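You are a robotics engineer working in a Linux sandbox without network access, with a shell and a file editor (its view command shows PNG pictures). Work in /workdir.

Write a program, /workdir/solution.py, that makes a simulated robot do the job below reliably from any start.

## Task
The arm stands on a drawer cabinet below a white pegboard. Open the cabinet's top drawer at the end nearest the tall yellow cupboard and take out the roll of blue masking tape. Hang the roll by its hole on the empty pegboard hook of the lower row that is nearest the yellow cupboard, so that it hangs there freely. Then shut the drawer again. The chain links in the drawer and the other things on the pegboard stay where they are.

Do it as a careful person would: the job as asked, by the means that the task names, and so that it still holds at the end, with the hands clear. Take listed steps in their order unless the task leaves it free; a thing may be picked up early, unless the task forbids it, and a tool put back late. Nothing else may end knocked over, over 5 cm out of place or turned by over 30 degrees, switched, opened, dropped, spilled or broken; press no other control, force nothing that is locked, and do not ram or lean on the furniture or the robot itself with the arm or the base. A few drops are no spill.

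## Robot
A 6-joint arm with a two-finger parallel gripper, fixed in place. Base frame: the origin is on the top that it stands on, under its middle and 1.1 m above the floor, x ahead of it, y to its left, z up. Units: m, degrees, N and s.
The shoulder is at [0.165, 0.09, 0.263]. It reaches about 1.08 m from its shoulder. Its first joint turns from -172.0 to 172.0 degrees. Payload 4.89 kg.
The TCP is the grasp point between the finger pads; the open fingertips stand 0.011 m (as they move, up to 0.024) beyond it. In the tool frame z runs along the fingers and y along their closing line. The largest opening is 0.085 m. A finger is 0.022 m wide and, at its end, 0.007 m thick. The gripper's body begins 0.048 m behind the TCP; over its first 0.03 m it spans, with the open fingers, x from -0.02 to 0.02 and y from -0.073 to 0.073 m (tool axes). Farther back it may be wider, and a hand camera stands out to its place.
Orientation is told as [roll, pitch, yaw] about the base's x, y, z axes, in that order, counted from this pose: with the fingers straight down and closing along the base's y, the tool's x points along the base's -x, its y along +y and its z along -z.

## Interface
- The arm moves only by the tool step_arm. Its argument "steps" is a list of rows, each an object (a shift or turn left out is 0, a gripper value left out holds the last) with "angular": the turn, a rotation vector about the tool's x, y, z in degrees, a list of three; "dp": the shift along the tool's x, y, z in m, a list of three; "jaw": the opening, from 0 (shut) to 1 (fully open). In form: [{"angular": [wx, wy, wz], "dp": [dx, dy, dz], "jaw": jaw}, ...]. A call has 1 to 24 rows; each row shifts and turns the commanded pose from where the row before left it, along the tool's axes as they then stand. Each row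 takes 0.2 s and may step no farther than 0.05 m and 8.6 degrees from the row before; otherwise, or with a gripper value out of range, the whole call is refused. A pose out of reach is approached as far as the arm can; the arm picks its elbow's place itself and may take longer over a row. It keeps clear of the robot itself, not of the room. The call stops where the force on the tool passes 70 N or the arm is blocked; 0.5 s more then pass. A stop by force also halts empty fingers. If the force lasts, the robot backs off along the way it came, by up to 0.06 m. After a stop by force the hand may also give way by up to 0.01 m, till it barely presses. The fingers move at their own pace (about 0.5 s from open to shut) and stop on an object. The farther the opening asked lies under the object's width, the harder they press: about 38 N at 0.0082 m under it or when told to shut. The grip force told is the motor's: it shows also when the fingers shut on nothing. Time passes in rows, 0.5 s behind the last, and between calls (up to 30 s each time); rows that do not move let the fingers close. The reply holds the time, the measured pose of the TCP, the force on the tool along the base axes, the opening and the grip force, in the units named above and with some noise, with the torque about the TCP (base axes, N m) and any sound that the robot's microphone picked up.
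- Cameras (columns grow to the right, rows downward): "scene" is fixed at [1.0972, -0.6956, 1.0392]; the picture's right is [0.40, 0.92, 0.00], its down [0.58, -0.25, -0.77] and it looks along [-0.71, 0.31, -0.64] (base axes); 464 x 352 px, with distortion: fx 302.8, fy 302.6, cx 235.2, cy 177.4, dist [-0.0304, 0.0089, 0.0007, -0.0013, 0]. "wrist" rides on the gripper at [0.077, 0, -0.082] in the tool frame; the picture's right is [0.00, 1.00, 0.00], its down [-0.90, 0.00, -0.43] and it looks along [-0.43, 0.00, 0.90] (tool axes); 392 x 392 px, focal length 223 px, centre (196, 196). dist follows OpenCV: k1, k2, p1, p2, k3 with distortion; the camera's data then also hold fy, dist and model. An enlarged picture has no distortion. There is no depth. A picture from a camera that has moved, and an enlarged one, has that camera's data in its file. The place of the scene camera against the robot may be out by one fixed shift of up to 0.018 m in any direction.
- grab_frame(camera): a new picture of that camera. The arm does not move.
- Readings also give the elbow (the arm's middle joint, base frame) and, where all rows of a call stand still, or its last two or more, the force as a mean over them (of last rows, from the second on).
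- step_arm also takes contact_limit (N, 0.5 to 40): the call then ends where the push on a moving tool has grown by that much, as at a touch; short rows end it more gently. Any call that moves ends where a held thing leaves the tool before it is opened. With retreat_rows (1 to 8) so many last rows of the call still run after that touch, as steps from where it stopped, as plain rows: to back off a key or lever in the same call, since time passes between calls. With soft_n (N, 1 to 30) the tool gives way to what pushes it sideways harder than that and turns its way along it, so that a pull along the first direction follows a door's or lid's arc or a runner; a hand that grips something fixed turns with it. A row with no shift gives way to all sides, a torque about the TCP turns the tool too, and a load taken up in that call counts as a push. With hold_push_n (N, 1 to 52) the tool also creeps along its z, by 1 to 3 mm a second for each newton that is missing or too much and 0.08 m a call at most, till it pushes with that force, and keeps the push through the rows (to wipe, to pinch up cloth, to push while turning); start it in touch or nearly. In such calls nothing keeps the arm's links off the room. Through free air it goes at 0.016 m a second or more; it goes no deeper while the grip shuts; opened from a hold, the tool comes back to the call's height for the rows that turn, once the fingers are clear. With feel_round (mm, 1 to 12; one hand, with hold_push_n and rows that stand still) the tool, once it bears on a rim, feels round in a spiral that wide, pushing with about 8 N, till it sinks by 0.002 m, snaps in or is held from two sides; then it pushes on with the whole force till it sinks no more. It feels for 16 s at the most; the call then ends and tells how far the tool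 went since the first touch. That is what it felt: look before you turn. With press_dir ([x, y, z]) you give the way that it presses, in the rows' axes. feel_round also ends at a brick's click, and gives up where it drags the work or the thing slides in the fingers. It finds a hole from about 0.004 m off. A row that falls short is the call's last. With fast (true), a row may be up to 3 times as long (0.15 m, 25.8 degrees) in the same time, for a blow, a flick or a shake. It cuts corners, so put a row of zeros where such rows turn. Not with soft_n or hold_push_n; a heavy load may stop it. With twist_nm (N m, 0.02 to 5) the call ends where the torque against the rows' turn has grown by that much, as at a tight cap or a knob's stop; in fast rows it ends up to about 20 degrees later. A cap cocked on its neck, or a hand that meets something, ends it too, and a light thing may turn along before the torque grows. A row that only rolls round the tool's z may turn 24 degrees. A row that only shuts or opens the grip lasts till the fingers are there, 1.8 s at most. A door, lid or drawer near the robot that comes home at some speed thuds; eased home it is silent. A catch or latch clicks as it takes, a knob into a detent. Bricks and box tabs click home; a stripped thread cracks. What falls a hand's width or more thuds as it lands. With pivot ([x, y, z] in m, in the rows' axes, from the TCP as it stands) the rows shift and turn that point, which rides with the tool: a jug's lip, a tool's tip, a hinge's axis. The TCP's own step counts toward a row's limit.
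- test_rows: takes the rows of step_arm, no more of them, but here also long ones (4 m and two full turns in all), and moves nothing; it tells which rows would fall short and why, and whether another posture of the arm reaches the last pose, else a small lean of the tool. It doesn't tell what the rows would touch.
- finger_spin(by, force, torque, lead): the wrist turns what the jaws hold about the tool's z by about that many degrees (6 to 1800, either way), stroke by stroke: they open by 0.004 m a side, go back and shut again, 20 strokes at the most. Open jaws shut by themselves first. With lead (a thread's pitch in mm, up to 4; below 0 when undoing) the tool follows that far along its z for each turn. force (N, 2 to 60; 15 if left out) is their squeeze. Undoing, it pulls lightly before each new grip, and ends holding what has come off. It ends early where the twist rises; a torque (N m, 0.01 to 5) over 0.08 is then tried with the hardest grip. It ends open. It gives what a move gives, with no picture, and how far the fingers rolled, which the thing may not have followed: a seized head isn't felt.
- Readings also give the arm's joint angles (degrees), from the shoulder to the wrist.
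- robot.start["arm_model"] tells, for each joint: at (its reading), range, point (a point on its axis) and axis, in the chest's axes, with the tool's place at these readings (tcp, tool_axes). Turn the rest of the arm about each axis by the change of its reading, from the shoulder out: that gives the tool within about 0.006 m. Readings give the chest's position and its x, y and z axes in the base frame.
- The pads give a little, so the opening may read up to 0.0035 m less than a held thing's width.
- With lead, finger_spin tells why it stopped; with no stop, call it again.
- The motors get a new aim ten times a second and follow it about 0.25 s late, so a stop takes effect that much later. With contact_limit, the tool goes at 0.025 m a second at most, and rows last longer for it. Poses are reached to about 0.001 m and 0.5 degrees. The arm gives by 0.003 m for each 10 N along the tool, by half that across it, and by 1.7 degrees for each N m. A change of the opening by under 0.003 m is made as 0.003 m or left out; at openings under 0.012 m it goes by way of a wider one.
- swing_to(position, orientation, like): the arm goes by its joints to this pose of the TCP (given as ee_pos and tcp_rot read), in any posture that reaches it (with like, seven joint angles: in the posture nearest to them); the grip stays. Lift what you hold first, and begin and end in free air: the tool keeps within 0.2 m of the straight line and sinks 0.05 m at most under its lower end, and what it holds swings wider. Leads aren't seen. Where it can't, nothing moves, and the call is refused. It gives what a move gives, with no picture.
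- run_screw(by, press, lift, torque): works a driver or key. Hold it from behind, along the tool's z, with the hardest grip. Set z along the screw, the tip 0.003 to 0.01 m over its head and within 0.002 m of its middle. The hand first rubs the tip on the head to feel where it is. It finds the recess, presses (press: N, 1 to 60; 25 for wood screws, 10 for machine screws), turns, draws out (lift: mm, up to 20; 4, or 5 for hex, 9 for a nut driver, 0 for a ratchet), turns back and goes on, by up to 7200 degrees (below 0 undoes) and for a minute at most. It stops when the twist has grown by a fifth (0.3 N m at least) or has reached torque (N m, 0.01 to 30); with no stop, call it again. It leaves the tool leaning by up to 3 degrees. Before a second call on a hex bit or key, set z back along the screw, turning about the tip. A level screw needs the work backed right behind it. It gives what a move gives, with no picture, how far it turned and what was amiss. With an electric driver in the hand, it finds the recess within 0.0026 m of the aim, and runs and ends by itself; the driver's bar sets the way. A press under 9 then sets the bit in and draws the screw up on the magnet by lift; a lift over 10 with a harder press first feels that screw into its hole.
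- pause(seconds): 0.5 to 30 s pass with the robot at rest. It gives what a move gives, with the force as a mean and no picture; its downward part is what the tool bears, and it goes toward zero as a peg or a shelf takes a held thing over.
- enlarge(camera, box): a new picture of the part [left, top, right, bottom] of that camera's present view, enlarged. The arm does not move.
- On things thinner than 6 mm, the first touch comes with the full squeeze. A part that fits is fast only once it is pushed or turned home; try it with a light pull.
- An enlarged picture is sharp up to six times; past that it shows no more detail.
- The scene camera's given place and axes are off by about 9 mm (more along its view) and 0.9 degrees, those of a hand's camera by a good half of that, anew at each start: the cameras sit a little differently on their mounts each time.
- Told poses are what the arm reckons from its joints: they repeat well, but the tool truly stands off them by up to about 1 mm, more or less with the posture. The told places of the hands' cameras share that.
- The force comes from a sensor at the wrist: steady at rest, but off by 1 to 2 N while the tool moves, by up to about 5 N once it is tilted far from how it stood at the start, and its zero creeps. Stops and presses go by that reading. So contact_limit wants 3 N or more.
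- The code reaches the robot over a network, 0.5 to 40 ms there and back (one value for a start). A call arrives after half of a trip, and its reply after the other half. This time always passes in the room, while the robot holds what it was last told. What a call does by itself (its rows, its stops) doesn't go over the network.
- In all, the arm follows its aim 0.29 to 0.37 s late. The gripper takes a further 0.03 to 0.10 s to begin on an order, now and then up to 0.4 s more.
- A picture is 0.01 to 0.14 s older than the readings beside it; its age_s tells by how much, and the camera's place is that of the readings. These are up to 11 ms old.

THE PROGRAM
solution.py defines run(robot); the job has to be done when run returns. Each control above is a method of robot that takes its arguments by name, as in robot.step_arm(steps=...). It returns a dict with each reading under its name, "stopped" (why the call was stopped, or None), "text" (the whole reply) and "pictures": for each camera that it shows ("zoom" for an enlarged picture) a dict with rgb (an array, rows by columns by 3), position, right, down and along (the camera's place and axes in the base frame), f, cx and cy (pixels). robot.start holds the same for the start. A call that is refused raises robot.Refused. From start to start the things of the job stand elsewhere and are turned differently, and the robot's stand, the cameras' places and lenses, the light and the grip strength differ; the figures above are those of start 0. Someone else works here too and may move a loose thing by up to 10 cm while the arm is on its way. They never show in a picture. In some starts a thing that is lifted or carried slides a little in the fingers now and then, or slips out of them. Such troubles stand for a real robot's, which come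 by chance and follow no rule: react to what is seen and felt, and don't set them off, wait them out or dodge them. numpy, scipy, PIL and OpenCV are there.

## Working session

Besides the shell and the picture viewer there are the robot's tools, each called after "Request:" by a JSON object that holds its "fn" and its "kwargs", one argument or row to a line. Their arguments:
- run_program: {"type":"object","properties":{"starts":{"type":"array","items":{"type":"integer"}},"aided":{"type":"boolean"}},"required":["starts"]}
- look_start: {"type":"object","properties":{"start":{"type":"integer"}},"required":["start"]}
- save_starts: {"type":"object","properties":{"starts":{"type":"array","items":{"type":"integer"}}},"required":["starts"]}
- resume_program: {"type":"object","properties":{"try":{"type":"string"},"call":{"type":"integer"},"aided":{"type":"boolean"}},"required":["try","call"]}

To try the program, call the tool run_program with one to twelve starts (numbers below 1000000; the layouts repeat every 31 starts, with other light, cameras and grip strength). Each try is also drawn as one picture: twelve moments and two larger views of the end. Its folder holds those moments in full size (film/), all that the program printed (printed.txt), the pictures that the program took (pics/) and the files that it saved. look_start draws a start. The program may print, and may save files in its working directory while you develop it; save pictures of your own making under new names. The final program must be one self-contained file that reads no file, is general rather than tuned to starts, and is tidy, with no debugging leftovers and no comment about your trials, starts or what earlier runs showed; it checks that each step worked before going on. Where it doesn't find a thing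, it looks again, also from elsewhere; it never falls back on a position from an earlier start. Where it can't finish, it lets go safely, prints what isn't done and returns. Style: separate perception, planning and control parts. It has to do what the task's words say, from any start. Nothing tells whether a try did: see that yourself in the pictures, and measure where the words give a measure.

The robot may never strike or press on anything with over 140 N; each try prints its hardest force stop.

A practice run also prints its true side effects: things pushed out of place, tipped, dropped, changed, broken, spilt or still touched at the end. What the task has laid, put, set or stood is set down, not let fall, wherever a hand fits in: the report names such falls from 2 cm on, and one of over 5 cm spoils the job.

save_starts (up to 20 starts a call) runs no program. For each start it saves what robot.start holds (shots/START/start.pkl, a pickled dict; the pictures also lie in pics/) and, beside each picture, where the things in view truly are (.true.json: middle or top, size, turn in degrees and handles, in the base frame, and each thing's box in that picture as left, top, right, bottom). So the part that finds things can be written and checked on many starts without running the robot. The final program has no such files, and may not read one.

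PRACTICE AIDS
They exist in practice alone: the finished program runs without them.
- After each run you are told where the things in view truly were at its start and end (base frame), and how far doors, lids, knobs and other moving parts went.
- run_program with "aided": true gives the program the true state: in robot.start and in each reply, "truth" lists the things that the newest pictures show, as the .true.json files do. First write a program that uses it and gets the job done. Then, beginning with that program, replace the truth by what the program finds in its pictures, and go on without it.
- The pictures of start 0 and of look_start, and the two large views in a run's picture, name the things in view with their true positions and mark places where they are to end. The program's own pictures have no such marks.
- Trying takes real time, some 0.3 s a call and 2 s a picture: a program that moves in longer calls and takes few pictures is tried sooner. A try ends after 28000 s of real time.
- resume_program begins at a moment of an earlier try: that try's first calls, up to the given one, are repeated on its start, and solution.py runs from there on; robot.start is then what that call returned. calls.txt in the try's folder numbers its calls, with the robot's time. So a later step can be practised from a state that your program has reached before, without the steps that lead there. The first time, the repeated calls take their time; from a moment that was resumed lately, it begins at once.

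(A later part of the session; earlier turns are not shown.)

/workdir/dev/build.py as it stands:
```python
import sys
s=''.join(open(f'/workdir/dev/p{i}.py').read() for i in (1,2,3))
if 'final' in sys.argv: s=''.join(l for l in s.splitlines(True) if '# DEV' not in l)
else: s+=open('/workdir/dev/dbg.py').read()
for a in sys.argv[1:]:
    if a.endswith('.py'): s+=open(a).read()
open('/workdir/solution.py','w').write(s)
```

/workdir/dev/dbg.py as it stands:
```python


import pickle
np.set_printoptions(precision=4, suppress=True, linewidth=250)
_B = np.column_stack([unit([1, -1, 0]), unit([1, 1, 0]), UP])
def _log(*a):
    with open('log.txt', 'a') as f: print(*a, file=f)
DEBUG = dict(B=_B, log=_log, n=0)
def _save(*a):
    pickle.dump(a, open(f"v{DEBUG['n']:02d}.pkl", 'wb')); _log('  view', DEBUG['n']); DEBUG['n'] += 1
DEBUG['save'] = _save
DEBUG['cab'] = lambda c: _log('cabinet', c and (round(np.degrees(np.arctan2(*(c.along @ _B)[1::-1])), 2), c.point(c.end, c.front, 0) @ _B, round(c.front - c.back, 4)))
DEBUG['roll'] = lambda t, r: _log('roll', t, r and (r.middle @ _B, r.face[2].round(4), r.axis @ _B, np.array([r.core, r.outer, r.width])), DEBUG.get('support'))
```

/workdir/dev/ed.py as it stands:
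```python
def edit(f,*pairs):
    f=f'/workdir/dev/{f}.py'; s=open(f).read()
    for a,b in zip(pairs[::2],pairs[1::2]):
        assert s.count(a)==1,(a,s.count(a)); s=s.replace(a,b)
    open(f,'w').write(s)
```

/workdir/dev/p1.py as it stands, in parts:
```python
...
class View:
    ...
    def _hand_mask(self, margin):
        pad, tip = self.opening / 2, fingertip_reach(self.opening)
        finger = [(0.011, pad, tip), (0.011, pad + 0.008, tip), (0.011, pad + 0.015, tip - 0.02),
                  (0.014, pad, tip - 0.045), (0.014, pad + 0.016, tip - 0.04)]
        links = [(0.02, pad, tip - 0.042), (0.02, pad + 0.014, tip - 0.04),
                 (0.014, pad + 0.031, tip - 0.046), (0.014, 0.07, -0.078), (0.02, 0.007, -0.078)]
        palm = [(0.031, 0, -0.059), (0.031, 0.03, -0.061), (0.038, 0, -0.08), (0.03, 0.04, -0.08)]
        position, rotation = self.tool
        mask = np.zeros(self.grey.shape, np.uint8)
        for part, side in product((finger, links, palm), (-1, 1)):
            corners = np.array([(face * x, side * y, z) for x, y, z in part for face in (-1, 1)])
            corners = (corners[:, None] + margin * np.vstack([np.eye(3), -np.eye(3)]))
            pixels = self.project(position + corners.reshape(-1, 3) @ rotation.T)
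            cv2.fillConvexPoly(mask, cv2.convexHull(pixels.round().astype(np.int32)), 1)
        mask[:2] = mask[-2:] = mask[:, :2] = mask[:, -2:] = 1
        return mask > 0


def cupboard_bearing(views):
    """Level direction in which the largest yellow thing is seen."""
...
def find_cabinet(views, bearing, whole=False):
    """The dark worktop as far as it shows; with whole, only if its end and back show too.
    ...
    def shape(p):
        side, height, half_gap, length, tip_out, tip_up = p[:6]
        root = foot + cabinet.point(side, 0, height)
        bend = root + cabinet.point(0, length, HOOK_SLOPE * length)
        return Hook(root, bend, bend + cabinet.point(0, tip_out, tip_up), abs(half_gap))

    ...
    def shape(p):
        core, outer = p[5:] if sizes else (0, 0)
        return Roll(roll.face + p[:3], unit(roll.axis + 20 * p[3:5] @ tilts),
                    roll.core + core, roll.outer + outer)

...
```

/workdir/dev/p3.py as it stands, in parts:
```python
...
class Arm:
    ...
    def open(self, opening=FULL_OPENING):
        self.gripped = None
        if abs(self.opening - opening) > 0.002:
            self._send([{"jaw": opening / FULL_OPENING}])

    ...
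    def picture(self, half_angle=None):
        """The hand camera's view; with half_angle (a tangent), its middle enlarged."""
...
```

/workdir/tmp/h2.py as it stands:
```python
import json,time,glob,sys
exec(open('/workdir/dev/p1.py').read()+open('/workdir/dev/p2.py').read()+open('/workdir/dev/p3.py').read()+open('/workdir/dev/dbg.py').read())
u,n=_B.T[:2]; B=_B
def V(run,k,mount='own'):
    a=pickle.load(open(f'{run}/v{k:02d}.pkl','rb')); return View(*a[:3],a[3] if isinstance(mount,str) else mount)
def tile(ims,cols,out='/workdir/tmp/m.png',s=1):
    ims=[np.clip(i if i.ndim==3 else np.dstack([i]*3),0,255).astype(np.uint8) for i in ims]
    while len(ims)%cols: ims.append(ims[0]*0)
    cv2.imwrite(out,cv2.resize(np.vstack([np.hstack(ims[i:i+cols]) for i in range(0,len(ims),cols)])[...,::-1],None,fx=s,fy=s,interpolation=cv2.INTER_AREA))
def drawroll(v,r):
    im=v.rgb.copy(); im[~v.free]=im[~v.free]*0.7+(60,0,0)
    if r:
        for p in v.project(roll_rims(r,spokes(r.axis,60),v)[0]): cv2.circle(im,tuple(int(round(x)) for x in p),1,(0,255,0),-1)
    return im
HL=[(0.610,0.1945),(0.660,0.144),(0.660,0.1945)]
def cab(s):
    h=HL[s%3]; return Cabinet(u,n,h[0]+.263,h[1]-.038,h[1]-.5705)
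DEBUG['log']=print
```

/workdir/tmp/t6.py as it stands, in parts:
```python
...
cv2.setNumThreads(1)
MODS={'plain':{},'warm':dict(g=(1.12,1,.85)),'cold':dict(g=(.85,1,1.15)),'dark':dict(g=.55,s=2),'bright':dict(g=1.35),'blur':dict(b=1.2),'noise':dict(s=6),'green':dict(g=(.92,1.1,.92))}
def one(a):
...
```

```bash
cd /workdir && cat dev/p3.py
```

```text
# ---------------------------------------------------------------------------------------------
# Control
# ---------------------------------------------------------------------------------------------

class Arm:
    """The robot's calls, with its latest readings."""

    def __init__(self, robot):
        self.robot = robot
        self.mount = None
        self.gripped = None     # the width of what the fingers are shut on
        self._read(robot.start)

    def _read(self, reply):
        self.position, self.rotation = self.pose = pose_of(reply)
        self.joints = np.array(reply["joint angles"])[Kinematics.JOINTS]
        self.force = np.array(reply["contact_force"])
        self.opening = reply["grip_width"]

    def _send(self, rows, **options):
        """Run rows and tell whether a touch ended them."""
        for first in range(0, len(rows), 24):
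            reply = self.robot.step_arm(steps=rows[first:first + 24], **options)
            self._read(reply)
            DEBUG['log']('  call', reply['time_s'], len(rows[first:first + 24]), options, self.position @ DEBUG['B'], 'F', (self.force @ DEBUG['B']).round(1), 'w', self.opening, reply['grasp_force'], reply['stopped'], [l for l in reply['text'].split('\n') if 'sound' in l or 'short' in l])  # DEV
            if self.gripped and self.opening < self.gripped / 2:
                self.gripped = None
                raise Slipped("the fingers lost their hold")
            if reply["stopped"]:
                if "contact_limit" not in options:
                    raise Failure(f"the arm was stopped: {reply['stopped']}")
                return True
        return False

    def follow(self, poses, step=FREE_STEP, **options):
        """Go through poses in straight lines and tell whether a touch ended the move."""
        rows = []
        for start, end in zip([self.pose, *poses], poses):
            count = rows_needed(start, end, step)
            shift, angle = (end[0] - start[0]) / count, turn_between(start[1], end[1]) / count
            for done in range(count):
                axes = start[1] @ Rotation.from_rotvec(done * angle, degrees=True).as_matrix()
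                rows.append({"dp": (shift @ axes).tolist(), "angular": angle.tolist()})
        return self._send(rows, **options)

    def arrive(self, poses):
        """Go through poses in free air and settle on the last."""
        self.follow(poses)
        for _ in range(2):
            if rows_needed(self.pose, poses[-1], FREE_STEP) > 1:
                break
            self.follow(poses[-1:])
            if rows_needed(self.pose, poses[-1], 0.005) == 1:
                return
        raise Failure("the arm fell short of its goal")

    def shift(self, offset, step=0.015, **options):
        return self.follow([(self.position + offset, self.rotation)], step, **options)

    def feel(self, offset, force=4, step=0.003):
        """Shift gently until a touch, and tell whether there was one."""
        return self.shift(offset, step, contact_limit=force)

    def back_off(self, distance):
        self.shift(-distance * self.rotation[:, 2])

    def open(self, opening=FULL_OPENING):
        self.gripped = None
        if abs(self.opening - opening) > 0.002:
            self._send([{"jaw": opening / FULL_OPENING}])

    def grip(self, width, **options):
        """Shut the fingers and tell whether they hold something about that wide."""
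        self._send([{"jaw": 0.0}, {}, {}], **options)
        self.gripped = self.opening if abs(self.opening - width) < 0.4 * width else None
        return self.gripped is not None

    def picture(self, half_angle=None):
        """The hand camera's view; with half_angle (a tangent), its middle enlarged."""
        if half_angle is None:
            picture = self.robot.grab_frame(camera="wrist")["pictures"]["wrist"]
        else:
            whole = self.robot.start["pictures"]["wrist"]
            box = [round(whole[centre] + side * half_angle * whole["f"])
                   for side in (-1, 1) for centre in ("cx", "cy")]
            picture = self.robot.enlarge(camera="wrist", box=box)["pictures"]["zoom"]
        DEBUG['save'](picture, self.pose, self.opening, self.mount)  # DEV
        return View(picture, self.pose, self.opening, self.mount)


class Job:
    """The steps of the job. Each checks its own result and raises Failure if it has none."""

    def __init__(self, robot):
        self.arm = Arm(robot)
        self.scene = Scene()
        self.planner = Planner(robot.start, self.scene)
        self.roll = Roll(np.zeros(3), UP)

    def go(self, pose):
        self.arm.arrive(self.planner.route(self.arm.joints, pose, self.arm.opening))

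    def look(self, target, offset, up, half_width=None):
        """A view of a target from an offset; offset and up are in the cabinet's axes."""
        cabinet = self.scene.cabinet
        self.go(self.planner.viewpoint(target + cabinet.point(*offset), target, cabinet.point(*up)))
        self.arm.open()
        return self.arm.picture(half_width and half_width / np.linalg.norm(offset))

    # -- The cabinet and the pegboard

    def survey(self):
        cabinet = self.scene.cabinet = self.first_sight()
        behind = cabinet.front - 0.12 - self.arm.position @ cabinet.out
        DEBUG['cab'](cabinet)  # DEV
        if behind > 0:
            self.arm.shift(behind * cabinet.out, 0.025)
        self.measure_worktop()
        self.scene.hook = self.locate_hook()

    def first_sight(self):
        """The worktop roughly: from where the hand is, turning it on the spot if need be."""
        views = []
        position, rotation = self.arm.pose
        for angle in (0, -45, 45, 90):
            if angle:
                self.arm.follow([(position, turn(UP, angle) @ rotation)], 0.02, contact_limit=5)
            views.append(self.arm.picture())
            bearing = cupboard_bearing(views)
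            cabinet = bearing is not None and find_cabinet(views, bearing)
            if cabinet:
                return cabinet
        raise Failure("the cabinet's end by the yellow cupboard was not found")

    def measure_worktop(self):
        """See the worktop from several sides, to calibrate the camera and to measure its edges."""
        sights = [((0, 0.22, 0.5), (0, -1, 0)), ((0, 0.02, 0.42), (-1, 0, 0)),
                  ((0, 0.15, 0.28), (0, 1, 0)), ((-0.08, 0.05, 0.42), (1, 0.3, 0)),
                  ((0.1, 0.1, 0.3), (1, 1, 0)), ((-0.1, 0.1, 0.35), (-1, 1, 0))]
        scene, views = self.scene, []
        for offset, up in sights:
            middle = scene.cabinet.point(scene.cabinet.end - 0.25, scene.cabinet.front - 0.2, 0)
            views.append(self.look(middle, offset, up))
            if len(views) >= 4:
                self.arm.mount = calibrate_mount(views, scene.cabinet)
            measured = find_cabinet([view.remounted(self.arm.mount) for view in views],
                                    scene.cabinet.along, whole=len(views) >= 4)
            scene.cabinet = measured or scene.cabinet
            DEBUG['cab'](measured)  # DEV
            if measured and self.arm.mount is not None:
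                DEBUG['log']('mount', self.arm.mount[:3] * 1000, np.degrees(self.arm.mount[3:]))  # DEV
                return
        if not measured:
            raise Failure("the worktop's edges were not found")

    def locate_hook(self):
        cabinet = self.scene.cabinet
        sideways = (1, 0, 0)
        for inset, height, distance in ((0.25, 0.6, 0.34), (0.2, 0.65, 0.28), (0.3, 0.5, 0.36),
                                        (0.35, 0.7, 0.36)):
            middle = cabinet.point(cabinet.end - inset, cabinet.back, height)
            views = [self.look(middle, (along, distance, up), sideways)
                     for along, up in ((-0.1, 0.2), (-0.03, 0.06))]
            board = find_board(views, cabinet)
            DEBUG['log']('board', board)  # DEV
            if board is None:
                continue
            cabinet.back = board
            foot = find_empty_hook(views, cabinet)
            DEBUG['log']('foot', None if foot is None else foot @ DEBUG['B'])  # DEV
            if foot is None:
                continue
            views = [self.look(foot + 0.03 * cabinet.out, offset, sideways, 0.06) for offset in
                     ((0, 0.23, 0.02), (-inset / 2, 0.23, 0), (-0.04, 0.22, height - 0.4))]
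            hook = fit_hook(views, cabinet, foot)
            DEBUG['log']('hook', hook and [v @ DEBUG['B'] for v in (hook.root, hook.bend, hook.tip)], DEBUG['best'], np.array(DEBUG['overlap']))  # DEV
            if hook:
                return hook
        raise Failure("no empty hook was found in the pegboard's lower row")

    # -- The drawer

    def locate_handle(self, least=0.0, most=0.0):
        """The middle of the bar, with the drawer open by something between least and most."""
        cabinet = self.scene.cabinet
        outs = cabinet.front + np.arange(least + 0.015, most + 0.07, 0.002)
        middle = cabinet.point(cabinet.end - 0.26, outs.mean(), -DRAWER_DEPTH / 2)
        if most < 0.1:
            sights = [(-0.1, 0.2, 0.15), (-0.1, 0.1, 0.22), (-0.07, 0.21, 0.21), (-0.07, 0.08, 0.28)]
        else:
            sights = [(-0.15, 0.25, 0.3), (-0.15, 0.1, 0.38), (-0.2, 0.2, 0.22), (-0.12, 0.05, 0.3)]
        views = []
        for offset in sights:
            views.append(self.look(middle, offset, (-1, 0, 0)))
            bar = find_handle(views[-2:], cabinet, outs) if len(views) > 1 else None
            if bar is not None:
                DEBUG['log']('handle', bar @ DEBUG['B'], DEBUG['hl'], DEBUG['hr'])  # DEV
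                return bar
        raise Failure("the drawer's handle was not found")

    def take_handle(self):
        arm = self.arm
        arm.open(HANDLE_OPENING)
        self.go(self.planner.handle_grasp())
        blocked = arm.feel(STANDOFF * arm.rotation[:, 2], force=6, step=0.005)
        return not blocked and arm.grip(2 * HANDLE_RADIUS, soft_n=4)

    def slide_to(self, travel, step, **options):
        """Move the held drawer along its runners."""
        arm, scene = self.arm, self.scene
        before = arm.position
        try:
            arm.shift((travel - scene.travel) * scene.cabinet.out, step, **options)
        finally:
            scene.travel += (arm.position - before) @ scene.cabinet.out
        DEBUG['log']('travel', scene.travel)  # DEV

    def work_drawer(self, stroke):
        """Take the handle, make a stroke and let go, until the stroke has worked."""
        scene = self.scene
        for attempt in range(3):
            before = scene.travel
            try:
                done = self.take_handle() and stroke()
            except Slipped:
                done = False
            self.arm.open(HANDLE_OPENING)
            self.arm.back_off(STANDOFF)
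            if done:
                return
            bar = self.locate_handle(*sorted((before, scene.travel)))
            scene.travel = (bar - scene.handle) @ scene.cabinet.out
            scene.travel *= scene.travel > 0.01
            scene.handle = bar - scene.travel * scene.cabinet.out
        raise Failure("the drawer did not move all the way")

    def open_drawer(self):
        scene = self.scene
        scene.handle = self.locate_handle()
        wanted = 0.6 * (scene.cabinet.front - scene.cabinet.back)

        def pull():
            if not scene.travel:
                scene.handle = self.arm.position
                self.slide_to(0.04, 0.004)
            self.slide_to(wanted, 0.005, soft_n=5, contact_limit=25)
            return scene.travel > 0.8 * wanted

        self.work_drawer(pull)

    def shut_drawer(self):
        arm, scene = self.arm, self.scene

        def push():
            scene.travel = (arm.position - scene.handle) @ scene.cabinet.out
            if scene.travel > 0.04:
                self.slide_to(0.04, 0.005, soft_n=5, contact_limit=25)
            for beyond in (0.002, 0.005, 0.009):
                if scene.travel > 0.05:
                    break
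                self.slide_to(-beyond, 0.002, contact_limit=35)
                if scene.travel < 0.0015 and arm.force @ scene.cabinet.out > 5:
                    return True
            return False

        self.work_drawer(push)
        self.go(self.planner.resting_pose())

    # -- The roll

    def locate_roll(self):
        """The roll and a view of it, in the open drawer or else on the worktop."""
        cabinet, travel = self.scene.cabinet, self.scene.travel
        along = self.scene.handle @ cabinet.along
        drawer = (2 * along - cabinet.end, cabinet.front - 0.05, cabinet.front + travel, -DRAWER_DEPTH)
        worktop = (FOOT_RADIUS, cabinet.back, cabinet.front, 0)
        for offset, (side, rear, fore, floor) in product(
                ((0, 0.06, 0.45), (-0.1, 0.12, 0.38), (0.08, 0.0, 0.36)), (drawer, worktop)):
            view = self.look(cabinet.point(along, 0.3 * rear + 0.7 * fore, floor), offset, (0, -1, 0))
            middles = cabinet.point(*np.meshgrid(np.arange(side, cabinet.end, 0.006),
                                                 np.arange(rear, fore, 0.006), floor + 0.02))
            roll = find_roll(view, self.roll, middles.reshape(-1, 3), leaning(UP, (30, 60, 90)))
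            DEBUG['roll']('overview', roll)  # DEV
            if roll:
                return roll, view
        raise Failure("the roll was not found in the drawer or on the worktop")

    def see_roll(self, expected, spread, leans):
        """The roll in a new picture, at most spread from where it is expected; and that view."""
        view = self.arm.picture()
        steps = np.arange(-spread, spread, 0.004)
        nearby = np.stack(np.meshgrid(steps, steps), -1).reshape(-1, 2) @ spokes(expected.axis, 4)[:2]
        return (fit_roll([view], expected) or
                find_roll(view, expected, expected.middle + nearby, leaning(expected.axis, leans))), view

    def hover_over_roll(self):
        """Bring the open fingers in line with the roll's wall, following the roll if it is moved."""
        roll, view = self.locate_roll()
        self.arm.open(roll.wall + ROLL_PLAY)
        for _ in range(4):
            position, rotation = self.planner.roll_grasp(roll, view)
            self.go((position - STANDOFF * rotation[:, 2], rotation))
            seen, near_view = self.see_roll(roll, 0.12, (20,))
            DEBUG['roll']('near', seen)  # DEV
            if not seen:
                return None
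            shown = view.project(np.array([seen.face, roll.face])) / view.scale(roll.face)
            if np.linalg.norm(shown[0] - shown[1]) < 0.004:
                self.roll = fit_roll([view, near_view], seen, sizes=True) or seen
                DEBUG['roll']('both', self.roll)  # DEV
                return wall_grasp(self.roll, rotation[:, 1])
            roll, view = seen, near_view
        return None

    def pick_roll(self):
        """Take the roll by its wall, as deep as the floor under it allows, and lift it clear."""
        arm = self.arm
        grasp = self.hover_over_roll()
        if not grasp:
            raise Failure("the roll was lost from sight")
        (position, rotation), roll = grasp, self.roll
        way, reach = rotation[:, 2], fingertip_reach(arm.opening)
        arm.arrive([(position - (reach + 0.025) * way, rotation)])
        arm.feel((0.025 + roll.width + 0.003) * way)
        depth = (arm.position - position) @ way + reach
        DEBUG['log']('depth', depth)  # DEV
        if depth > 0.6 * roll.width:
            arm.back_off(fingertip_reach(roll.wall) - reach + 0.002)
            seen, _ = self.see_roll(roll, 0.02, ())
            DEBUG['roll']('between', seen)  # DEV
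            if seen and np.linalg.norm(seen.face - roll.face) < 0.008 and arm.grip(roll.wall):
                self.scene.held = seen.seen_from(*arm.pose)
                arm.shift(max(0.1 - arm.position[2], 0.05) * UP, 0.0125)
                return
        arm.open(roll.wall + ROLL_PLAY)
        arm.back_off(STANDOFF)
        raise Failure("the fingers did not get round the roll's wall")

    def measure_held(self):
        """See how the roll sits in the fingers now; gives the roll in the base frame."""
        for _ in range(2):
            roll, _ = self.see_roll(self.scene.held.placed(*self.arm.pose), 0.04, (15, 30))
            DEBUG['roll']('held', roll)  # DEV
            if roll:
                self.scene.held = roll.seen_from(*self.arm.pose)
                DEBUG['log']('   in hand', self.scene.held.face, self.scene.held.axis)  # DEV
                return roll
        raise Failure("the roll was not made out in the fingers")

    def hang_roll(self):
        """Pass the held roll over the hook, lower it until the hook bears it, and let go."""
        arm, planner, out = self.arm, self.planner, self.scene.cabinet.out
        self.measure_held()
        for _ in range(3):
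            planned = self.scene.held
            threaded = planner.threading_pose(0, (3, 6, 9), None)
            ready = planner.threading_pose(BOARD_LOAD_DEPTH + 0.02, (4, 8, 12, 16, 20), threaded[1])
            self.go(ready)
            self.measure_held()
            if self.scene.held.is_like(planned):
                break
        try:
            if arm.follow([threaded], 0.005, contact_limit=4):
                raise Failure("the roll met something on its way over the hook")
            roll = self.measure_held()
            rest = planner.seat(roll) + roll.hole * UP - roll.top_of_hole
            if degrees_between(roll.axis, out) > 15 or arm.feel(rest * (1, 1, 0)):
                raise Failure("the roll does not stand square on the hook")
            height = arm.position[2] + rest[2]
            borne = arm.feel((rest[2] - 0.008) * UP, force=3, step=0.002)
            DEBUG['log']('borne', borne, rest, arm.position[2] - height)  # DEV
            if not (borne and self.is_on_hook(self.measure_held())):
                raise Failure("the roll did not come to rest on the hook")
        except Slipped:
            arm.back_off(STANDOFF)
            raise
        except Failure:
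            arm.feel((threaded[0][2] - arm.position[2]) * UP, force=8)
            arm.follow([ready], 0.005, contact_limit=8)
            raise
        self.release_roll(0.7 * ROLL_PLAY)

    def release_roll(self, play):
        self.arm.open(self.arm.opening + play)
        self.scene.held = None
        self.arm.shift(-0.06 * self.arm.rotation[:, 2], 0.008)

    def lay_roll_down(self):
        self.go(self.planner.laying_pose(0.04))
        if not self.arm.feel(-0.06 * UP):
            raise Failure("the roll did not meet the worktop")
        self.release_roll(ROLL_PLAY)

    def is_on_hook(self, roll):
        hook = self.scene.hook
        along, out, up = self.scene.cabinet.local(roll.middle - self.planner.seat(roll))
        return (abs(along) < 0.015 and abs(up) < 0.008
                and abs(out) < np.linalg.norm(hook.bend - hook.root) / 2
                and degrees_between(roll.axis, self.scene.cabinet.out) < 20)

    def roll_hangs(self):
        """Whether the roll is seen hanging on the hook."""
        hanging = replace(self.roll, axis=self.scene.cabinet.out)
        hanging.face = self.planner.seat(hanging) + hanging.axis * hanging.width / 2
        for offset in ((-0.03, 0.23, 0.03), (-0.08, 0.22, 0.1)):
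            view = self.look(hanging.face, offset, (1, 0, 0))
            roll = fit_roll([view], hanging)
            DEBUG['roll']('hanging', roll)  # DEV
            if roll and self.is_on_hook(roll):
                return True
        return False

    def move_roll(self):
        """Get the roll from where it lies onto the hook, taking it up anew after a mishap."""
        for attempt in range(6):
            try:
                if self.scene.held:
                    self.lay_roll_down()
                self.pick_roll()
                self.hang_roll()
            except Failure as mishap:
                print(f"Trying again: {mishap}")
                if not self.arm.gripped:
                    self.scene.held = None
            near_hook = np.linalg.norm(self.arm.position - self.scene.hook.tip) < 0.2
            if near_hook and not self.scene.held and self.roll_hangs():
                return
        raise Failure("the roll is not on the hook")

    def let_go(self):
        """Leave the hand empty and clear of everything."""
        if self.scene.held:
            self.lay_roll_down()
        elif self.arm.gripped:
            self.arm.open(HANDLE_OPENING)
            self.arm.back_off(STANDOFF)
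        if self.scene.cabinet:
            self.go(self.planner.resting_pose())


def run(robot):
    job = Job(robot)
    steps = [("find the cabinet and the hook", job.survey), ("open the drawer", job.open_drawer),
             ("hang the roll on the hook", job.move_roll), ("shut the drawer", job.shut_drawer)]
    for done, (_, step) in enumerate(steps):
        try:
            step()
        except (Failure, robot.Refused) as reason:
            print(f"Not done: {', '.join(name for name, _ in steps[done:])} ({reason}).")
            try:
                job.let_go()
            except (Failure, robot.Refused) as hindrance:
                print(f"The hand could not get clear ({hindrance}).")
            return
    print("The roll hangs on the hook and the drawer is shut.")
```

```bash
cd /workdir && cat > tmp/t7.py <<'E'
exec(open('tmp/h2.py').read())
v=V('runs/010_start100',0)
print(v.rgb.dtype, v.rgb.mean((0,1)), v.picture['rgb'].mean((0,1)))
b=cupboard_bearing([v]); print(b)
print(find_cabinet([v],b))
E
python3 tmp/t7.py; head -30 runs/010_start100/log.txt
```

```text
  view 0
cabinet (np.float64(-0.28), array([0.9117, 0.1085, 0.    ]), np.float64(0.313))
choose look from 0.0 [-34.  25.  77.  89. 138. -73.] 0.032
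  call 3.6 13 {} [0.6617 0.1174 0.3876] F [ 0.5 -0.2  0.5] w 0.0852 0.0 None []
  call 4.5 1 {} [0.6611 0.117  0.3878] F [ 0.4 -0.2  0.6] w 0.0852 0.0 None []
  view 1
cabinet (np.float64(-0.26), array([0.9207, 0.1087, 0.    ]), np.float64(0.5469))
choose look from 0.0 [-63.  41.  51.  68. 100. -15.] 0.101
  call 8.0 14 {} [ 0.7034 -0.0748  0.3119] F [0.6 0.4 0.3] w 0.0852 0.0 None []
  call 8.9 1 {} [ 0.7039 -0.0745  0.3126] F [0.7 0.3 0. ] w 0.0852 0.1 None []
  view 2
cabinet (np.float64(-0.34), array([0.9211, 0.1092, 0.    ]), np.float64(0.5491))
choose look from 0.0 [-62.  25.  96. 122.  93.  73.] 0.113
  call 12.5 14 {} [ 0.671  -0.0202  0.2005] F [ 0.1 -0.4  0.5] w 0.0852 0.1 None []
  call 13.4 1 {} [ 0.6709 -0.0198  0.2013] F [ 0.1 -0.4 -0.2] w 0.0852 0.0 None []
  view 3
cabinet (np.float64(-0.33), array([0.9224, 0.1088, 0.    ]), np.float64(0.5487))
choose look from 0.0 [-79.  -2. 128. 155.  70. 132.] 0.138
  call 16.6 12 {} [ 0.5795 -0.0627  0.3098] F [-0.8  0.3  0.7] w 0.0852 0.1 None []
  call 17.5 1 {} [ 0.5795 -0.0627  0.3098] F [-0.8  0.6  0.8] w 0.0852 0.1 None []
  view 4
cabinet (np.float64(0.39), array([0.9199, 0.1113, 0.    ]), np.float64(0.5454))
mount [-1.8606 -1.3996 -0.2024] [-0.2349 -0.0729 -0.5905]
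choose look from 0.0 [-78. -10.  91. 147. 102. 116.] 0.101
  call 21.4 13 {} [ 0.5663 -0.1945  0.7436] F [-0.6  0.5  1.1] w 0.0852 0.0 None []
  call 22.3 1 {} [ 0.5665 -0.1945  0.7429] F [-0.4  0.8  1.4] w 0.0852 0.0 None []
  view 5
choose look from 0.0 [-68.   5. 101. 185. 126. 101.] 0.071
  call 24.0 5 {} [ 0.6172 -0.205   0.641 ] F [0.1 0.4 1.9] w 0.0852 0.0 None []
  call 24.9 1 {} [ 0.6182 -0.2046  0.6417] F [-0.4  0.6  1.5] w 0.0852 0.1 None []Traceback (most recent call last):
  File "/workdir/tmp/t7.py", line 2, in <module>
    v=V('runs/010_start100',0)
  File "<string>", line 5, in V
  File "<string>", line 186, in __init__
  File "<string>", line 230, in _hand_mask
AttributeError: 'View' object has no attribute 'grey'
```

```bash
cd /workdir && python3 - <<'E'
exec(open('dev/ed.py').read())
edit('p1','mask = np.zeros(self.grey.shape, np.uint8)\n        for part','mask = np.zeros(self.picture["rgb"].shape[:2], np.uint8)\n        for part')
E
python3 tmp/t7.py; time python3 tmp/t6.py 009,010 plain | head -30
```

```text
float32 [109.2939 109.2973 102.9968] [121.7842 111.4599  89.0479]
[ 0.5363 -0.844  -0.    ]
Cabinet(along=array([ 0.7038, -0.7104,  0.    ]), out=array([ 0.7104,  0.7038, -0.    ]), end=np.float64(0.911166313209598), front=np.float64(0.11286493204557768), back=-0.2)
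plain first 0.23/0.96 mount 0.12/0.53 ang 0.12/0.63 foot 2.44/3.69 ov 0.10/0.13 hook 1.10/1.89 hr -1.12/-0.99 handle 1.60/3.20 over 0.12/0.31 near 0.11/0.34 between 0.12/0.35 held 0.14/0.74 hanging 0.10/0.39
real	0m31.382s
user	0m59.906s
sys	0m0.800s
```

```bash
cd /workdir && time python3 tmp/t6.py 009,010 warm cold dark bright blur noise green 2>&1 | cut -c1-260 | head -60
```

```text
warm first 0.23/0.98 mount 0.12/0.50 ang 0.13/0.63 foot 2.26/3.50 ov 0.10/0.13 hook 1.19/2.94 hr -1.11/-0.93 handle 1.60/2.80 over 0.11/0.32 near 0.09/0.39 between 0.12/0.37 held 0.16/0.71 hanging 0.09/0.41
cold first 0.22/0.97 mount 0.12/0.26 ang 0.13/0.61 foot 2.40/4.00 ov 0.10/0.13 hook 1.06/3.40 hr -1.13/-0.99 handle 1.60/3.20 over 0.13/0.38 near 0.10/0.37 between 0.12/0.36 held 0.13/0.73 hanging 0.11/0.39
dark first 0.22/0.97 mount 0.19/0.44 ang 0.11/0.60 foot 2.59/4.00 ov 0.10/0.13 hook 0.97/1.77 hr -1.07/-0.91 handle 1.87/3.20 over 0.39/0.90 near 0.14/0.53 between 0.20/0.44 held 0.20/0.85 hanging 0.23/0.48
bright first 0.23/0.97 mount 0.12/0.51 ang 0.13/0.62 foot 3.02/15.97 ov 0.13/0.40 hook 1.05/2.39 hr -1.12/-0.98 handle 1.60/3.03 over 0.12/0.33 near 0.13/0.40 between 0.13/0.33 held 0.17/0.80 hanging 0.17/0.37
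blur first 0.23/0.97 mount 0.13/0.57 ang 0.17/0.72 foot 3.50/9.68 ov 0.10/0.13 hook 1.04/4.04 hr -1.01/-0.90 handle 2.40/3.60 over 1.12/1.69 near 0.14/0.84 between 0.21/0.64 held 0.49/1.13 hanging 0.68/1.30
noise first 0.22/1.00 mount 0.23/0.65 ang 0.13/0.60 foot 2.53/4.00 ov 0.10/0.14 hook 1.01/1.89 hr -1.01/-0.82 handle 1.69/3.60 over 0.49/0.88 near 0.21/0.71 between 0.24/0.58 held 0.26/0.96 hanging 0.27/0.61
green first 0.23/0.97 mount 0.12/0.47 ang 0.12/0.63 foot 2.25/4.32 ov 0.11/0.13 hook 1.09/2.95 hr -1.12/-1.00 handle 1.60/3.14 over 0.12/0.36 near 0.10/0.34 between 0.12/0.32 held 0.15/0.74 hanging 0.10/0.36
FAIL runs/009_start38 bright after ['ang'] ValueError [np.float64(0.9037641523305396), np.float64(0.7931360289009309)] 0.19800000000000018 1.1860408 [([87, 88], [90, 90])]
FAIL runs/010_start105 bright after ['ang'] ValueError [np.float64(0.9355769907765965), np.float64(0.8744036366909713)] 0.20100000000000018 1.1381803 [([87, 88], [90, 90])]
FAIL runs/010_start107 bright after ['ov'] AttributeError [np.float64(0.6048250904704463), np.float64(0.813849590469099)] 0.19800000000000018 1.2659036 [([86, 87], [90, 90])]
FAIL runs/009_start12 bright after ['ang'] ValueError [np.float64(0.8998535091223865), np.float64(0.8691397360036414)] 0.19800000000000018 1.1192678 [([87, 87], [90, 90])]
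FAIL runs/009_start4 bright after ['ang'] ValueError [np.float64(0.8998535091223865), np.float64(0.8691397360036414)] 0.19800000000000018 1.1192678 [([87, 87], [90, 90])]
FAIL runs/010_start101 bright after ['ov'] AttributeError [np.float64(0.6733752083066273), np.float64(0.8133902493821613)] 0.19500000000000017 1.0373182 [([47, 40], [48, 47])]
FAIL runs/010_start110 bright after ['ang'] ValueError [np.float64(0.9333284274045184), np.float64(0.8905910100524376)] 0.20100000000000018 1.0142547 [([87, 88], [90, 90])]
real	3m21.293s
user	6m27.428s
sys	0m4.106s
```

```bash
cd /workdir && cat > tmp/t7.py <<'E'
exec(open('tmp/h2.py').read())
for d in sorted(glob.glob('runs/009_*')+glob.glob('runs/010_*')):
    v0=V(d,0); v=V(d,5); z=V(d,7)
    r=v.picture['rgb']; 
    print(d, v0.picture['rgb'].mean((0,1)).round(), np.percentile(r.reshape(-1,3),80,axis=0), np.percentile(z.picture['rgb'].reshape(-1,3),60,axis=0), (r.min(2)>250).mean().round(3))
E
python3 tmp/t7.py
```

```text
runs/009_start10 [106. 103.  90.] [211. 209. 201.] [173. 172. 166.] 0.002
runs/009_start11 [107. 100.  87.] [204. 198. 193.] [160. 155. 151.] 0.0
runs/009_start12 [107. 106.  91.] [210. 215. 208.] [186. 191. 184.] 0.0
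runs/009_start13 [110. 106.  91.] [209. 206. 194.] [179. 177. 167.] 0.001
runs/009_start14 [116. 113. 101.] [219. 219. 217.] [199. 200. 199.] 0.003
runs/009_start38 [116. 114. 105.] [216. 217. 215.] [205. 205. 203.] 0.002
runs/009_start4 [134. 132. 115.] [235. 236. 225.] [209. 210. 199.] 0.003
runs/009_start5 [145. 144. 129.] [204. 207. 202.] [215. 221. 217.] 0.002
runs/009_start6 [124. 113.  97.] [216. 205. 196.] [206. 193. 183.] 0.0
runs/009_start7 [92. 91. 75.] [206. 207. 195.] [162. 164. 153.] 0.002
runs/009_start8 [109. 105.  96.] [176. 173. 176.] [200. 198. 202.] 0.0
runs/009_start9 [143. 139. 126.] [203. 201. 195.] [224. 222. 216.] 0.0
runs/010_start100 [122. 111.  89.] [189. 178. 158.] [180. 169. 150.] 0.0
runs/010_start101 [121. 112.  97.] [239. 229. 216.] [205. 196. 185.] 0.001
runs/010_start102 [144. 138. 117.] [231. 226. 210.] [214. 209. 195.] 0.002
runs/010_start103 [105.  99.  86.] [198. 190. 177.] [163. 156. 146.] 0.0
runs/010_start104 [106. 104.  88.] [205. 205. 195.] [186. 185. 176.] 0.0
runs/010_start105 [124. 106.  82.] [241. 215. 192.] [220. 197. 174.] 0.0
runs/010_start106 [100.  97.  80.] [194. 193. 181.] [172. 172. 161.] 0.002
runs/010_start107 [105. 107.  95.] [196. 202. 198.] [153. 158. 155.] 0.001
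runs/010_start108 [126. 122. 106.] [235. 233. 224.] [189. 187. 180.] 0.004
runs/010_start109 [100.  99.  87.] [208. 210. 202.] [163. 165. 158.] 0.0
runs/010_start110 [140. 129. 111.] [245. 233. 222.] [229. 217. 205.] 0.002
runs/010_start111 [118. 109.  91.] [206. 198. 189.] [213. 204. 194.] 0.0
```

```bash
cd /workdir && sed -i "s/'bright':dict(g=1.35),/'bright':dict(g=1.35),'b12':dict(g=1.2),/" tmp/t6.py && python3 tmp/t6.py 009,010 b12 2>&1 | cut -c1-260 | head -60; python3 dev/build.py
```

```text
b12 first 0.24/0.96 mount 0.12/0.29 ang 0.13/0.63 foot 2.50/8.00 ov 0.10/0.31 hook 1.19/2.66 hr -1.14/-0.85 handle 1.60/3.20 over 0.09/0.29 near 0.14/0.38 between 0.12/0.38 held 0.16/0.73 hanging 0.12/0.43
FAIL runs/009_start12 b12 after ['ov'] AttributeError [np.float64(0.6895263509006004), np.float64(0.6888599590849916)] 0.19800000000000018 1.1197703 [([87, 87], [90, 90])]
FAIL runs/009_start4 b12 after ['ang'] ValueError [np.float64(0.6895263509006004), np.float64(0.6888599590849916)] 0.19800000000000018 1.1197703 [([87, 87], [90, 90])]
FAIL runs/010_start110 b12 after ['ang'] ValueError [np.float64(0.9325288794054889), np.float64(0.89110749409688)] 0.20100000000000018 1.006938 [([87, 88], [90, 90])]
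```

Request:
{"fn": "run_program", "kwargs": {
  "starts": [100,105,200,201,202,203,204,205,206,207,208,209]
}}

```text
start 100: the program ran to its end; ended at 167 s after 92 calls; force stops 0; side effects: none; picture: runs/011_start100/film.png
truly, at the start (base frame, m): sixth left heavy drawer middle [0.437, -0.497, -0.099], slid to 0.0 (shut 0.0, open 0.35); bottom left tool board hook top [0.266, -0.821, 0.622], turned 135.0 degrees
truly, at the end (base frame, m): sixth left heavy drawer middle [0.437, -0.497, -0.099], slid to -0.0 (shut 0.0, open 0.35); masking tape middle [0.261, -0.826, 0.585], turned -35.0 degrees; bottom left tool board hook top [0.266, -0.821, 0.622], turned 135.0 degrees
truly, parts that move: sixth left heavy drawer slides from 0 (shut) to 350 (open) mm: 0 at the start, 0 to 323.9 on the way, -0 at the end; fifth left heavy drawer slides from 0 (shut) to 350 (open) mm: 0 at the start, 0 to 0 on the way, 0 at the end; fourth left heavy drawer slides from 0 (shut) to 350 (open) mm: 0 at the start, 0 to 0 on the way, 0 at the end
The roll hangs on the hook and the drawer is shut.

start 105: the program ran to its end; ended at 170 s after 93 calls; force stops 0; side effects: none; picture: runs/011_start105/film.png
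truly, at the start (base frame, m): sixth left heavy drawer middle [0.437, -0.426, -0.099], slid to 0.0 (shut 0.0, open 0.35); bottom left tool board hook top [0.266, -0.75, 0.622], turned 135.0 degrees; duct tape middle [0.087, -0.57, 0.585], turned -56.0 degrees; adjustable spanner middle [0.126, -0.637, 0.727], turned 50.0 degrees
truly, at the end (base frame, m): sixth left heavy drawer middle [0.437, -0.426, -0.099], slid to -0.0 (shut 0.0, open 0.35); masking tape middle [0.257, -0.758, 0.585], turned -33.0 degrees; bottom left tool board hook top [0.266, -0.75, 0.622], turned 135.0 degrees
truly, parts that move: sixth left heavy drawer slides from 0 (shut) to 350 (open) mm: 0 at the start, 0 to 323.8 on the way, -0 at the end; fifth left heavy drawer slides from 0 (shut) to 350 (open) mm: 0 at the start, 0 to 0 on the way, 0 at the end; fourth left heavy drawer slides from 0 (shut) to 350 (open) mm: 0 at the start, 0 to 0 on the way, 0 at the end
The roll hangs on the hook and the drawer is shut.

start 200: the program ran to its end; ended at 163 s after 92 calls; force stops 0; side effects: none; picture: runs/011_start200/film.png
truly, at the start (base frame, m): sixth left heavy drawer middle [0.472, -0.461, -0.099], slid to 0.0 (shut 0.0, open 0.35); bottom left tool board hook top [0.301, -0.785, 0.622], turned 135.0 degrees
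truly, at the end (base frame, m): sixth left heavy drawer middle [0.472, -0.461, -0.099], slid to 0.0 (shut 0.0, open 0.35); masking tape middle [0.297, -0.79, 0.585], turned -35.0 degrees; bottom left tool board hook top [0.301, -0.785, 0.622], turned 135.0 degrees
truly, parts that move: sixth left heavy drawer slides from 0 (shut) to 350 (open) mm: 0 at the start, 0 to 322.5 on the way, 0 at the end; fifth left heavy drawer slides from 0 (shut) to 350 (open) mm: 0 at the start, 0 to 0 on the way, 0 at the end; fourth left heavy drawer slides from 0 (shut) to 350 (open) mm: 0 at the start, 0 to 0 on the way, 0 at the end
The roll hangs on the hook and the drawer is shut.

start 201: the program ran to its end; ended at 167 s after 92 calls; force stops 0; side effects: none; picture: runs/011_start201/film.png
truly, at the start (base frame, m): sixth left heavy drawer middle [0.436, -0.426, -0.099], slid to 0.0 (shut 0.0, open 0.35); bottom left tool board hook top [0.266, -0.75, 0.622], turned 135.0 degrees
truly, at the end (base frame, m): sixth left heavy drawer middle [0.436, -0.426, -0.099], slid to -0.0 (shut 0.0, open 0.35); masking tape middle [0.264, -0.753, 0.586], turned -37.0 degrees; bottom left tool board hook top [0.266, -0.75, 0.622], turned 135.0 degrees
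truly, parts that move: sixth left heavy drawer slides from 0 (shut) to 350 (open) mm: 0 at the start, 0 to 326.4 on the way, -0 at the end; fifth left heavy drawer slides from 0 (shut) to 350 (open) mm: 0 at the start, 0 to 0 on the way, 0 at the end; fourth left heavy drawer slides from 0 (shut) to 350 (open) mm: 0 at the start, 0 to 0 on the way, 0 at the end
The roll hangs on the hook and the drawer is shut.

start 202: the program ran to its end; ended at 188 s after 107 calls; force stops 0; side effects: none; picture: runs/011_start202/film.png
truly, at the start (base frame, m): sixth left heavy drawer middle [0.436, -0.497, -0.099], slid to 0.0 (shut 0.0, open 0.35); bottom left tool board hook top [0.266, -0.821, 0.622], turned 135.0 degrees
truly, at the end (base frame, m): sixth left heavy drawer middle [0.436, -0.497, -0.099], slid to -0.0 (shut 0.0, open 0.35); masking tape middle [0.264, -0.824, 0.586], turned -37.0 degrees; bottom left tool board hook top [0.266, -0.821, 0.622], turned 135.0 degrees
truly, parts that move: sixth left heavy drawer slides from 0 (shut) to 350 (open) mm: 0 at the start, 0 to 322.8 on the way, -0 at the end; fifth left heavy drawer slides from 0 (shut) to 350 (open) mm: 0 at the start, 0 to 0 on the way, 0 at the end; fourth left heavy drawer slides from 0 (shut) to 350 (open) mm: 0 at the start, 0 to 0 on the way, 0 at the end
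Trying again: the fingers lost their hold
The roll hangs on the hook and the drawer is shut.

start 203: the program ran to its end; ended at 163 s after 93 calls; force stops 0; side effects: none; picture: runs/011_start203/film.png
truly, at the start (base frame, m): sixth left heavy drawer middle [0.472, -0.461, -0.099], slid to 0.0 (shut 0.0, open 0.35); bottom left tool board hook top [0.301, -0.785, 0.622], turned 135.0 degrees; duct tape middle [0.122, -0.605, 0.585], turned -56.0 degrees; adjustable spanner middle [0.161, -0.672, 0.727], turned 50.0 degrees
truly, at the end (base frame, m): sixth left heavy drawer middle [0.472, -0.461, -0.099], slid to 0.0 (shut 0.0, open 0.35); masking tape middle [0.299, -0.789, 0.587], turned -39.0 degrees; bottom left tool board hook top [0.301, -0.785, 0.622], turned 135.0 degrees
truly, parts that move: sixth left heavy drawer slides from 0 (shut) to 350 (open) mm: 0 at the start, 0 to 323 on the way, 0 at the end; fifth left heavy drawer slides from 0 (shut) to 350 (open) mm: 0 at the start, 0 to 0 on the way, 0 at the end; fourth left heavy drawer slides from 0 (shut) to 350 (open) mm: 0 at the start, 0 to 0 on the way, 0 at the end
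The roll hangs on the hook and the drawer is shut.

start 204: the program ran to its end; ended at 189 s after 107 calls; force stops 0; side effects: none; picture: runs/011_start204/film.png
truly, at the start (base frame, m): sixth left heavy drawer middle [0.436, -0.426, -0.099], slid to 0.0 (shut 0.0, open 0.35); bottom left tool board hook top [0.266, -0.75, 0.622], turned 135.0 degrees
truly, at the end (base frame, m): sixth left heavy drawer middle [0.436, -0.426, -0.099], slid to 0.0 (shut 0.0, open 0.35); masking tape middle [0.264, -0.751, 0.586], turned -41.0 degrees; bottom left tool board hook top [0.266, -0.75, 0.622], turned 135.0 degrees
truly, parts that move: sixth left heavy drawer slides from 0 (shut) to 350 (open) mm: 0 at the start, 0 to 321.9 on the way, 0 at the end; fifth left heavy drawer slides from 0 (shut) to 350 (open) mm: 0 at the start, 0 to 0 on the way, 0 at the end; fourth left heavy drawer slides from 0 (shut) to 350 (open) mm: 0 at the start, 0 to 0 on the way, 0 at the end
Trying again: the fingers lost their hold
The roll hangs on the hook and the drawer is shut.

start 205: the program ran to its end; ended at 166 s after 93 calls; force stops 0; side effects: none; picture: runs/011_start205/film.png
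truly, at the start (base frame, m): sixth left heavy drawer middle [0.437, -0.497, -0.099], slid to 0.0 (shut 0.0, open 0.35); bottom left tool board hook top [0.266, -0.821, 0.622], turned 135.0 degrees
truly, at the end (base frame, m): sixth left heavy drawer middle [0.437, -0.497, -0.099], slid to -0.0 (shut 0.0, open 0.35); masking tape middle [0.263, -0.824, 0.586], turned -35.0 degrees; bottom left tool board hook top [0.266, -0.821, 0.622], turned 135.0 degrees
truly, parts that move: sixth left heavy drawer slides from 0 (shut) to 350 (open) mm: 0 at the start, 0 to 323.1 on the way, -0 at the end; fifth left heavy drawer slides from 0 (shut) to 350 (open) mm: 0 at the start, 0 to 0 on the way, 0 at the end; fourth left heavy drawer slides from 0 (shut) to 350 (open) mm: 0 at the start, 0 to 0 on the way, 0 at the end
The roll hangs on the hook and the drawer is shut.

start 206: the program ran to its end; ended at 165 s after 92 calls; force stops 0; side effects: none; picture: runs/011_start206/film.png
truly, at the start (base frame, m): sixth left heavy drawer middle [0.472, -0.461, -0.099], slid to 0.0 (shut 0.0, open 0.35); bottom left tool board hook top [0.301, -0.785, 0.622], turned 135.0 degrees
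truly, at the end (base frame, m): sixth left heavy drawer middle [0.472, -0.461, -0.099], slid to -0.0 (shut 0.0, open 0.35); masking tape middle [0.299, -0.788, 0.587], turned -39.0 degrees; bottom left tool board hook top [0.301, -0.785, 0.622], turned 135.0 degrees
truly, parts that move: sixth left heavy drawer slides from 0 (shut) to 350 (open) mm: 0 at the start, 0 to 322.1 on the way, -0 at the end; fifth left heavy drawer slides from 0 (shut) to 350 (open) mm: 0 at the start, 0 to 0 on the way, 0 at the end; fourth left heavy drawer slides from 0 (shut) to 350 (open) mm: 0 at the start, 0 to 0 on the way, 0 at the end
The roll hangs on the hook and the drawer is shut.

start 207: the program ran to its end; ended at 185 s after 106 calls; force stops 0; side effects: none; picture: runs/011_start207/film.png
truly, at the start (base frame, m): sixth left heavy drawer middle [0.437, -0.426, -0.099], slid to 0.0 (shut 0.0, open 0.35); bottom left tool board hook top [0.266, -0.75, 0.622], turned 135.0 degrees
truly, at the end (base frame, m): sixth left heavy drawer middle [0.437, -0.426, -0.099], slid to 0.0 (shut 0.0, open 0.35); masking tape middle [0.265, -0.752, 0.586], turned -37.0 degrees; bottom left tool board hook top [0.266, -0.75, 0.622], turned 135.0 degrees
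truly, parts that move: sixth left heavy drawer slides from 0 (shut) to 350 (open) mm: 0 at the start, 0 to 322.7 on the way, 0 at the end; fifth left heavy drawer slides from 0 (shut) to 350 (open) mm: 0 at the start, 0 to 0 on the way, 0 at the end; fourth left heavy drawer slides from 0 (shut) to 350 (open) mm: 0 at the start, 0 to 0 on the way, 0 at the end
Trying again: the fingers lost their hold
The roll hangs on the hook and the drawer is shut.

start 208: the program ran to its end; ended at 168 s after 93 calls; force stops 0; side effects: none; picture: runs/011_start208/film.png
truly, at the start (base frame, m): sixth left heavy drawer middle [0.437, -0.497, -0.099], slid to 0.0 (shut 0.0, open 0.35); bottom left tool board hook top [0.266, -0.821, 0.622], turned 135.0 degrees; duct tape middle [0.087, -0.641, 0.585], turned -56.0 degrees; adjustable spanner middle [0.126, -0.708, 0.727], turned 50.0 degrees; pipe wrench middle [-0.135, -0.431, 0.665], turned 64.0 degrees
truly, at the end (base frame, m): sixth left heavy drawer middle [0.437, -0.497, -0.099], slid to -0.0 (shut 0.0, open 0.35); masking tape middle [0.264, -0.822, 0.586], turned -35.0 degrees; bottom left tool board hook top [0.266, -0.821, 0.622], turned 135.0 degrees
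truly, parts that move: sixth left heavy drawer slides from 0 (shut) to 350 (open) mm: 0 at the start, 0 to 322.5 on the way, -0 at the end; fifth left heavy drawer slides from 0 (shut) to 350 (open) mm: 0 at the start, 0 to 0 on the way, 0 at the end; fourth left heavy drawer slides from 0 (shut) to 350 (open) mm: 0 at the start, 0 to 0 on the way, 0 at the end
The roll hangs on the hook and the drawer is shut.

start 209: the program ran to its end; ended at 167 s after 93 calls; force stops 0; side effects: none; picture: runs/011_start209/film.png
truly, at the start (base frame, m): sixth left heavy drawer middle [0.472, -0.461, -0.099], slid to 0.0 (shut 0.0, open 0.35); bottom left tool board hook top [0.301, -0.785, 0.622], turned 135.0 degrees; duct tape middle [0.122, -0.605, 0.585], turned -56.0 degrees; pipe wrench middle [-0.1, -0.396, 0.665], turned 64.0 degrees; adjustable spanner middle [0.161, -0.672, 0.727], turned 50.0 degrees
truly, at the end (base frame, m): sixth left heavy drawer middle [0.472, -0.461, -0.099], slid to 0.0 (shut 0.0, open 0.35); masking tape middle [0.301, -0.785, 0.586], turned -34.0 degrees; bottom left tool board hook top [0.301, -0.785, 0.622], turned 135.0 degrees
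truly, parts that move: sixth left heavy drawer slides from 0 (shut) to 350 (open) mm: 0 at the start, 0 to 323.7 on the way, 0 at the end; fifth left heavy drawer slides from 0 (shut) to 350 (open) mm: 0 at the start, 0 to 0 on the way, 0 at the end; fourth left heavy drawer slides from 0 (shut) to 350 (open) mm: 0 at the start, 0 to 0 on the way, 0 at the end
The roll hangs on the hook and the drawer is shut.
```

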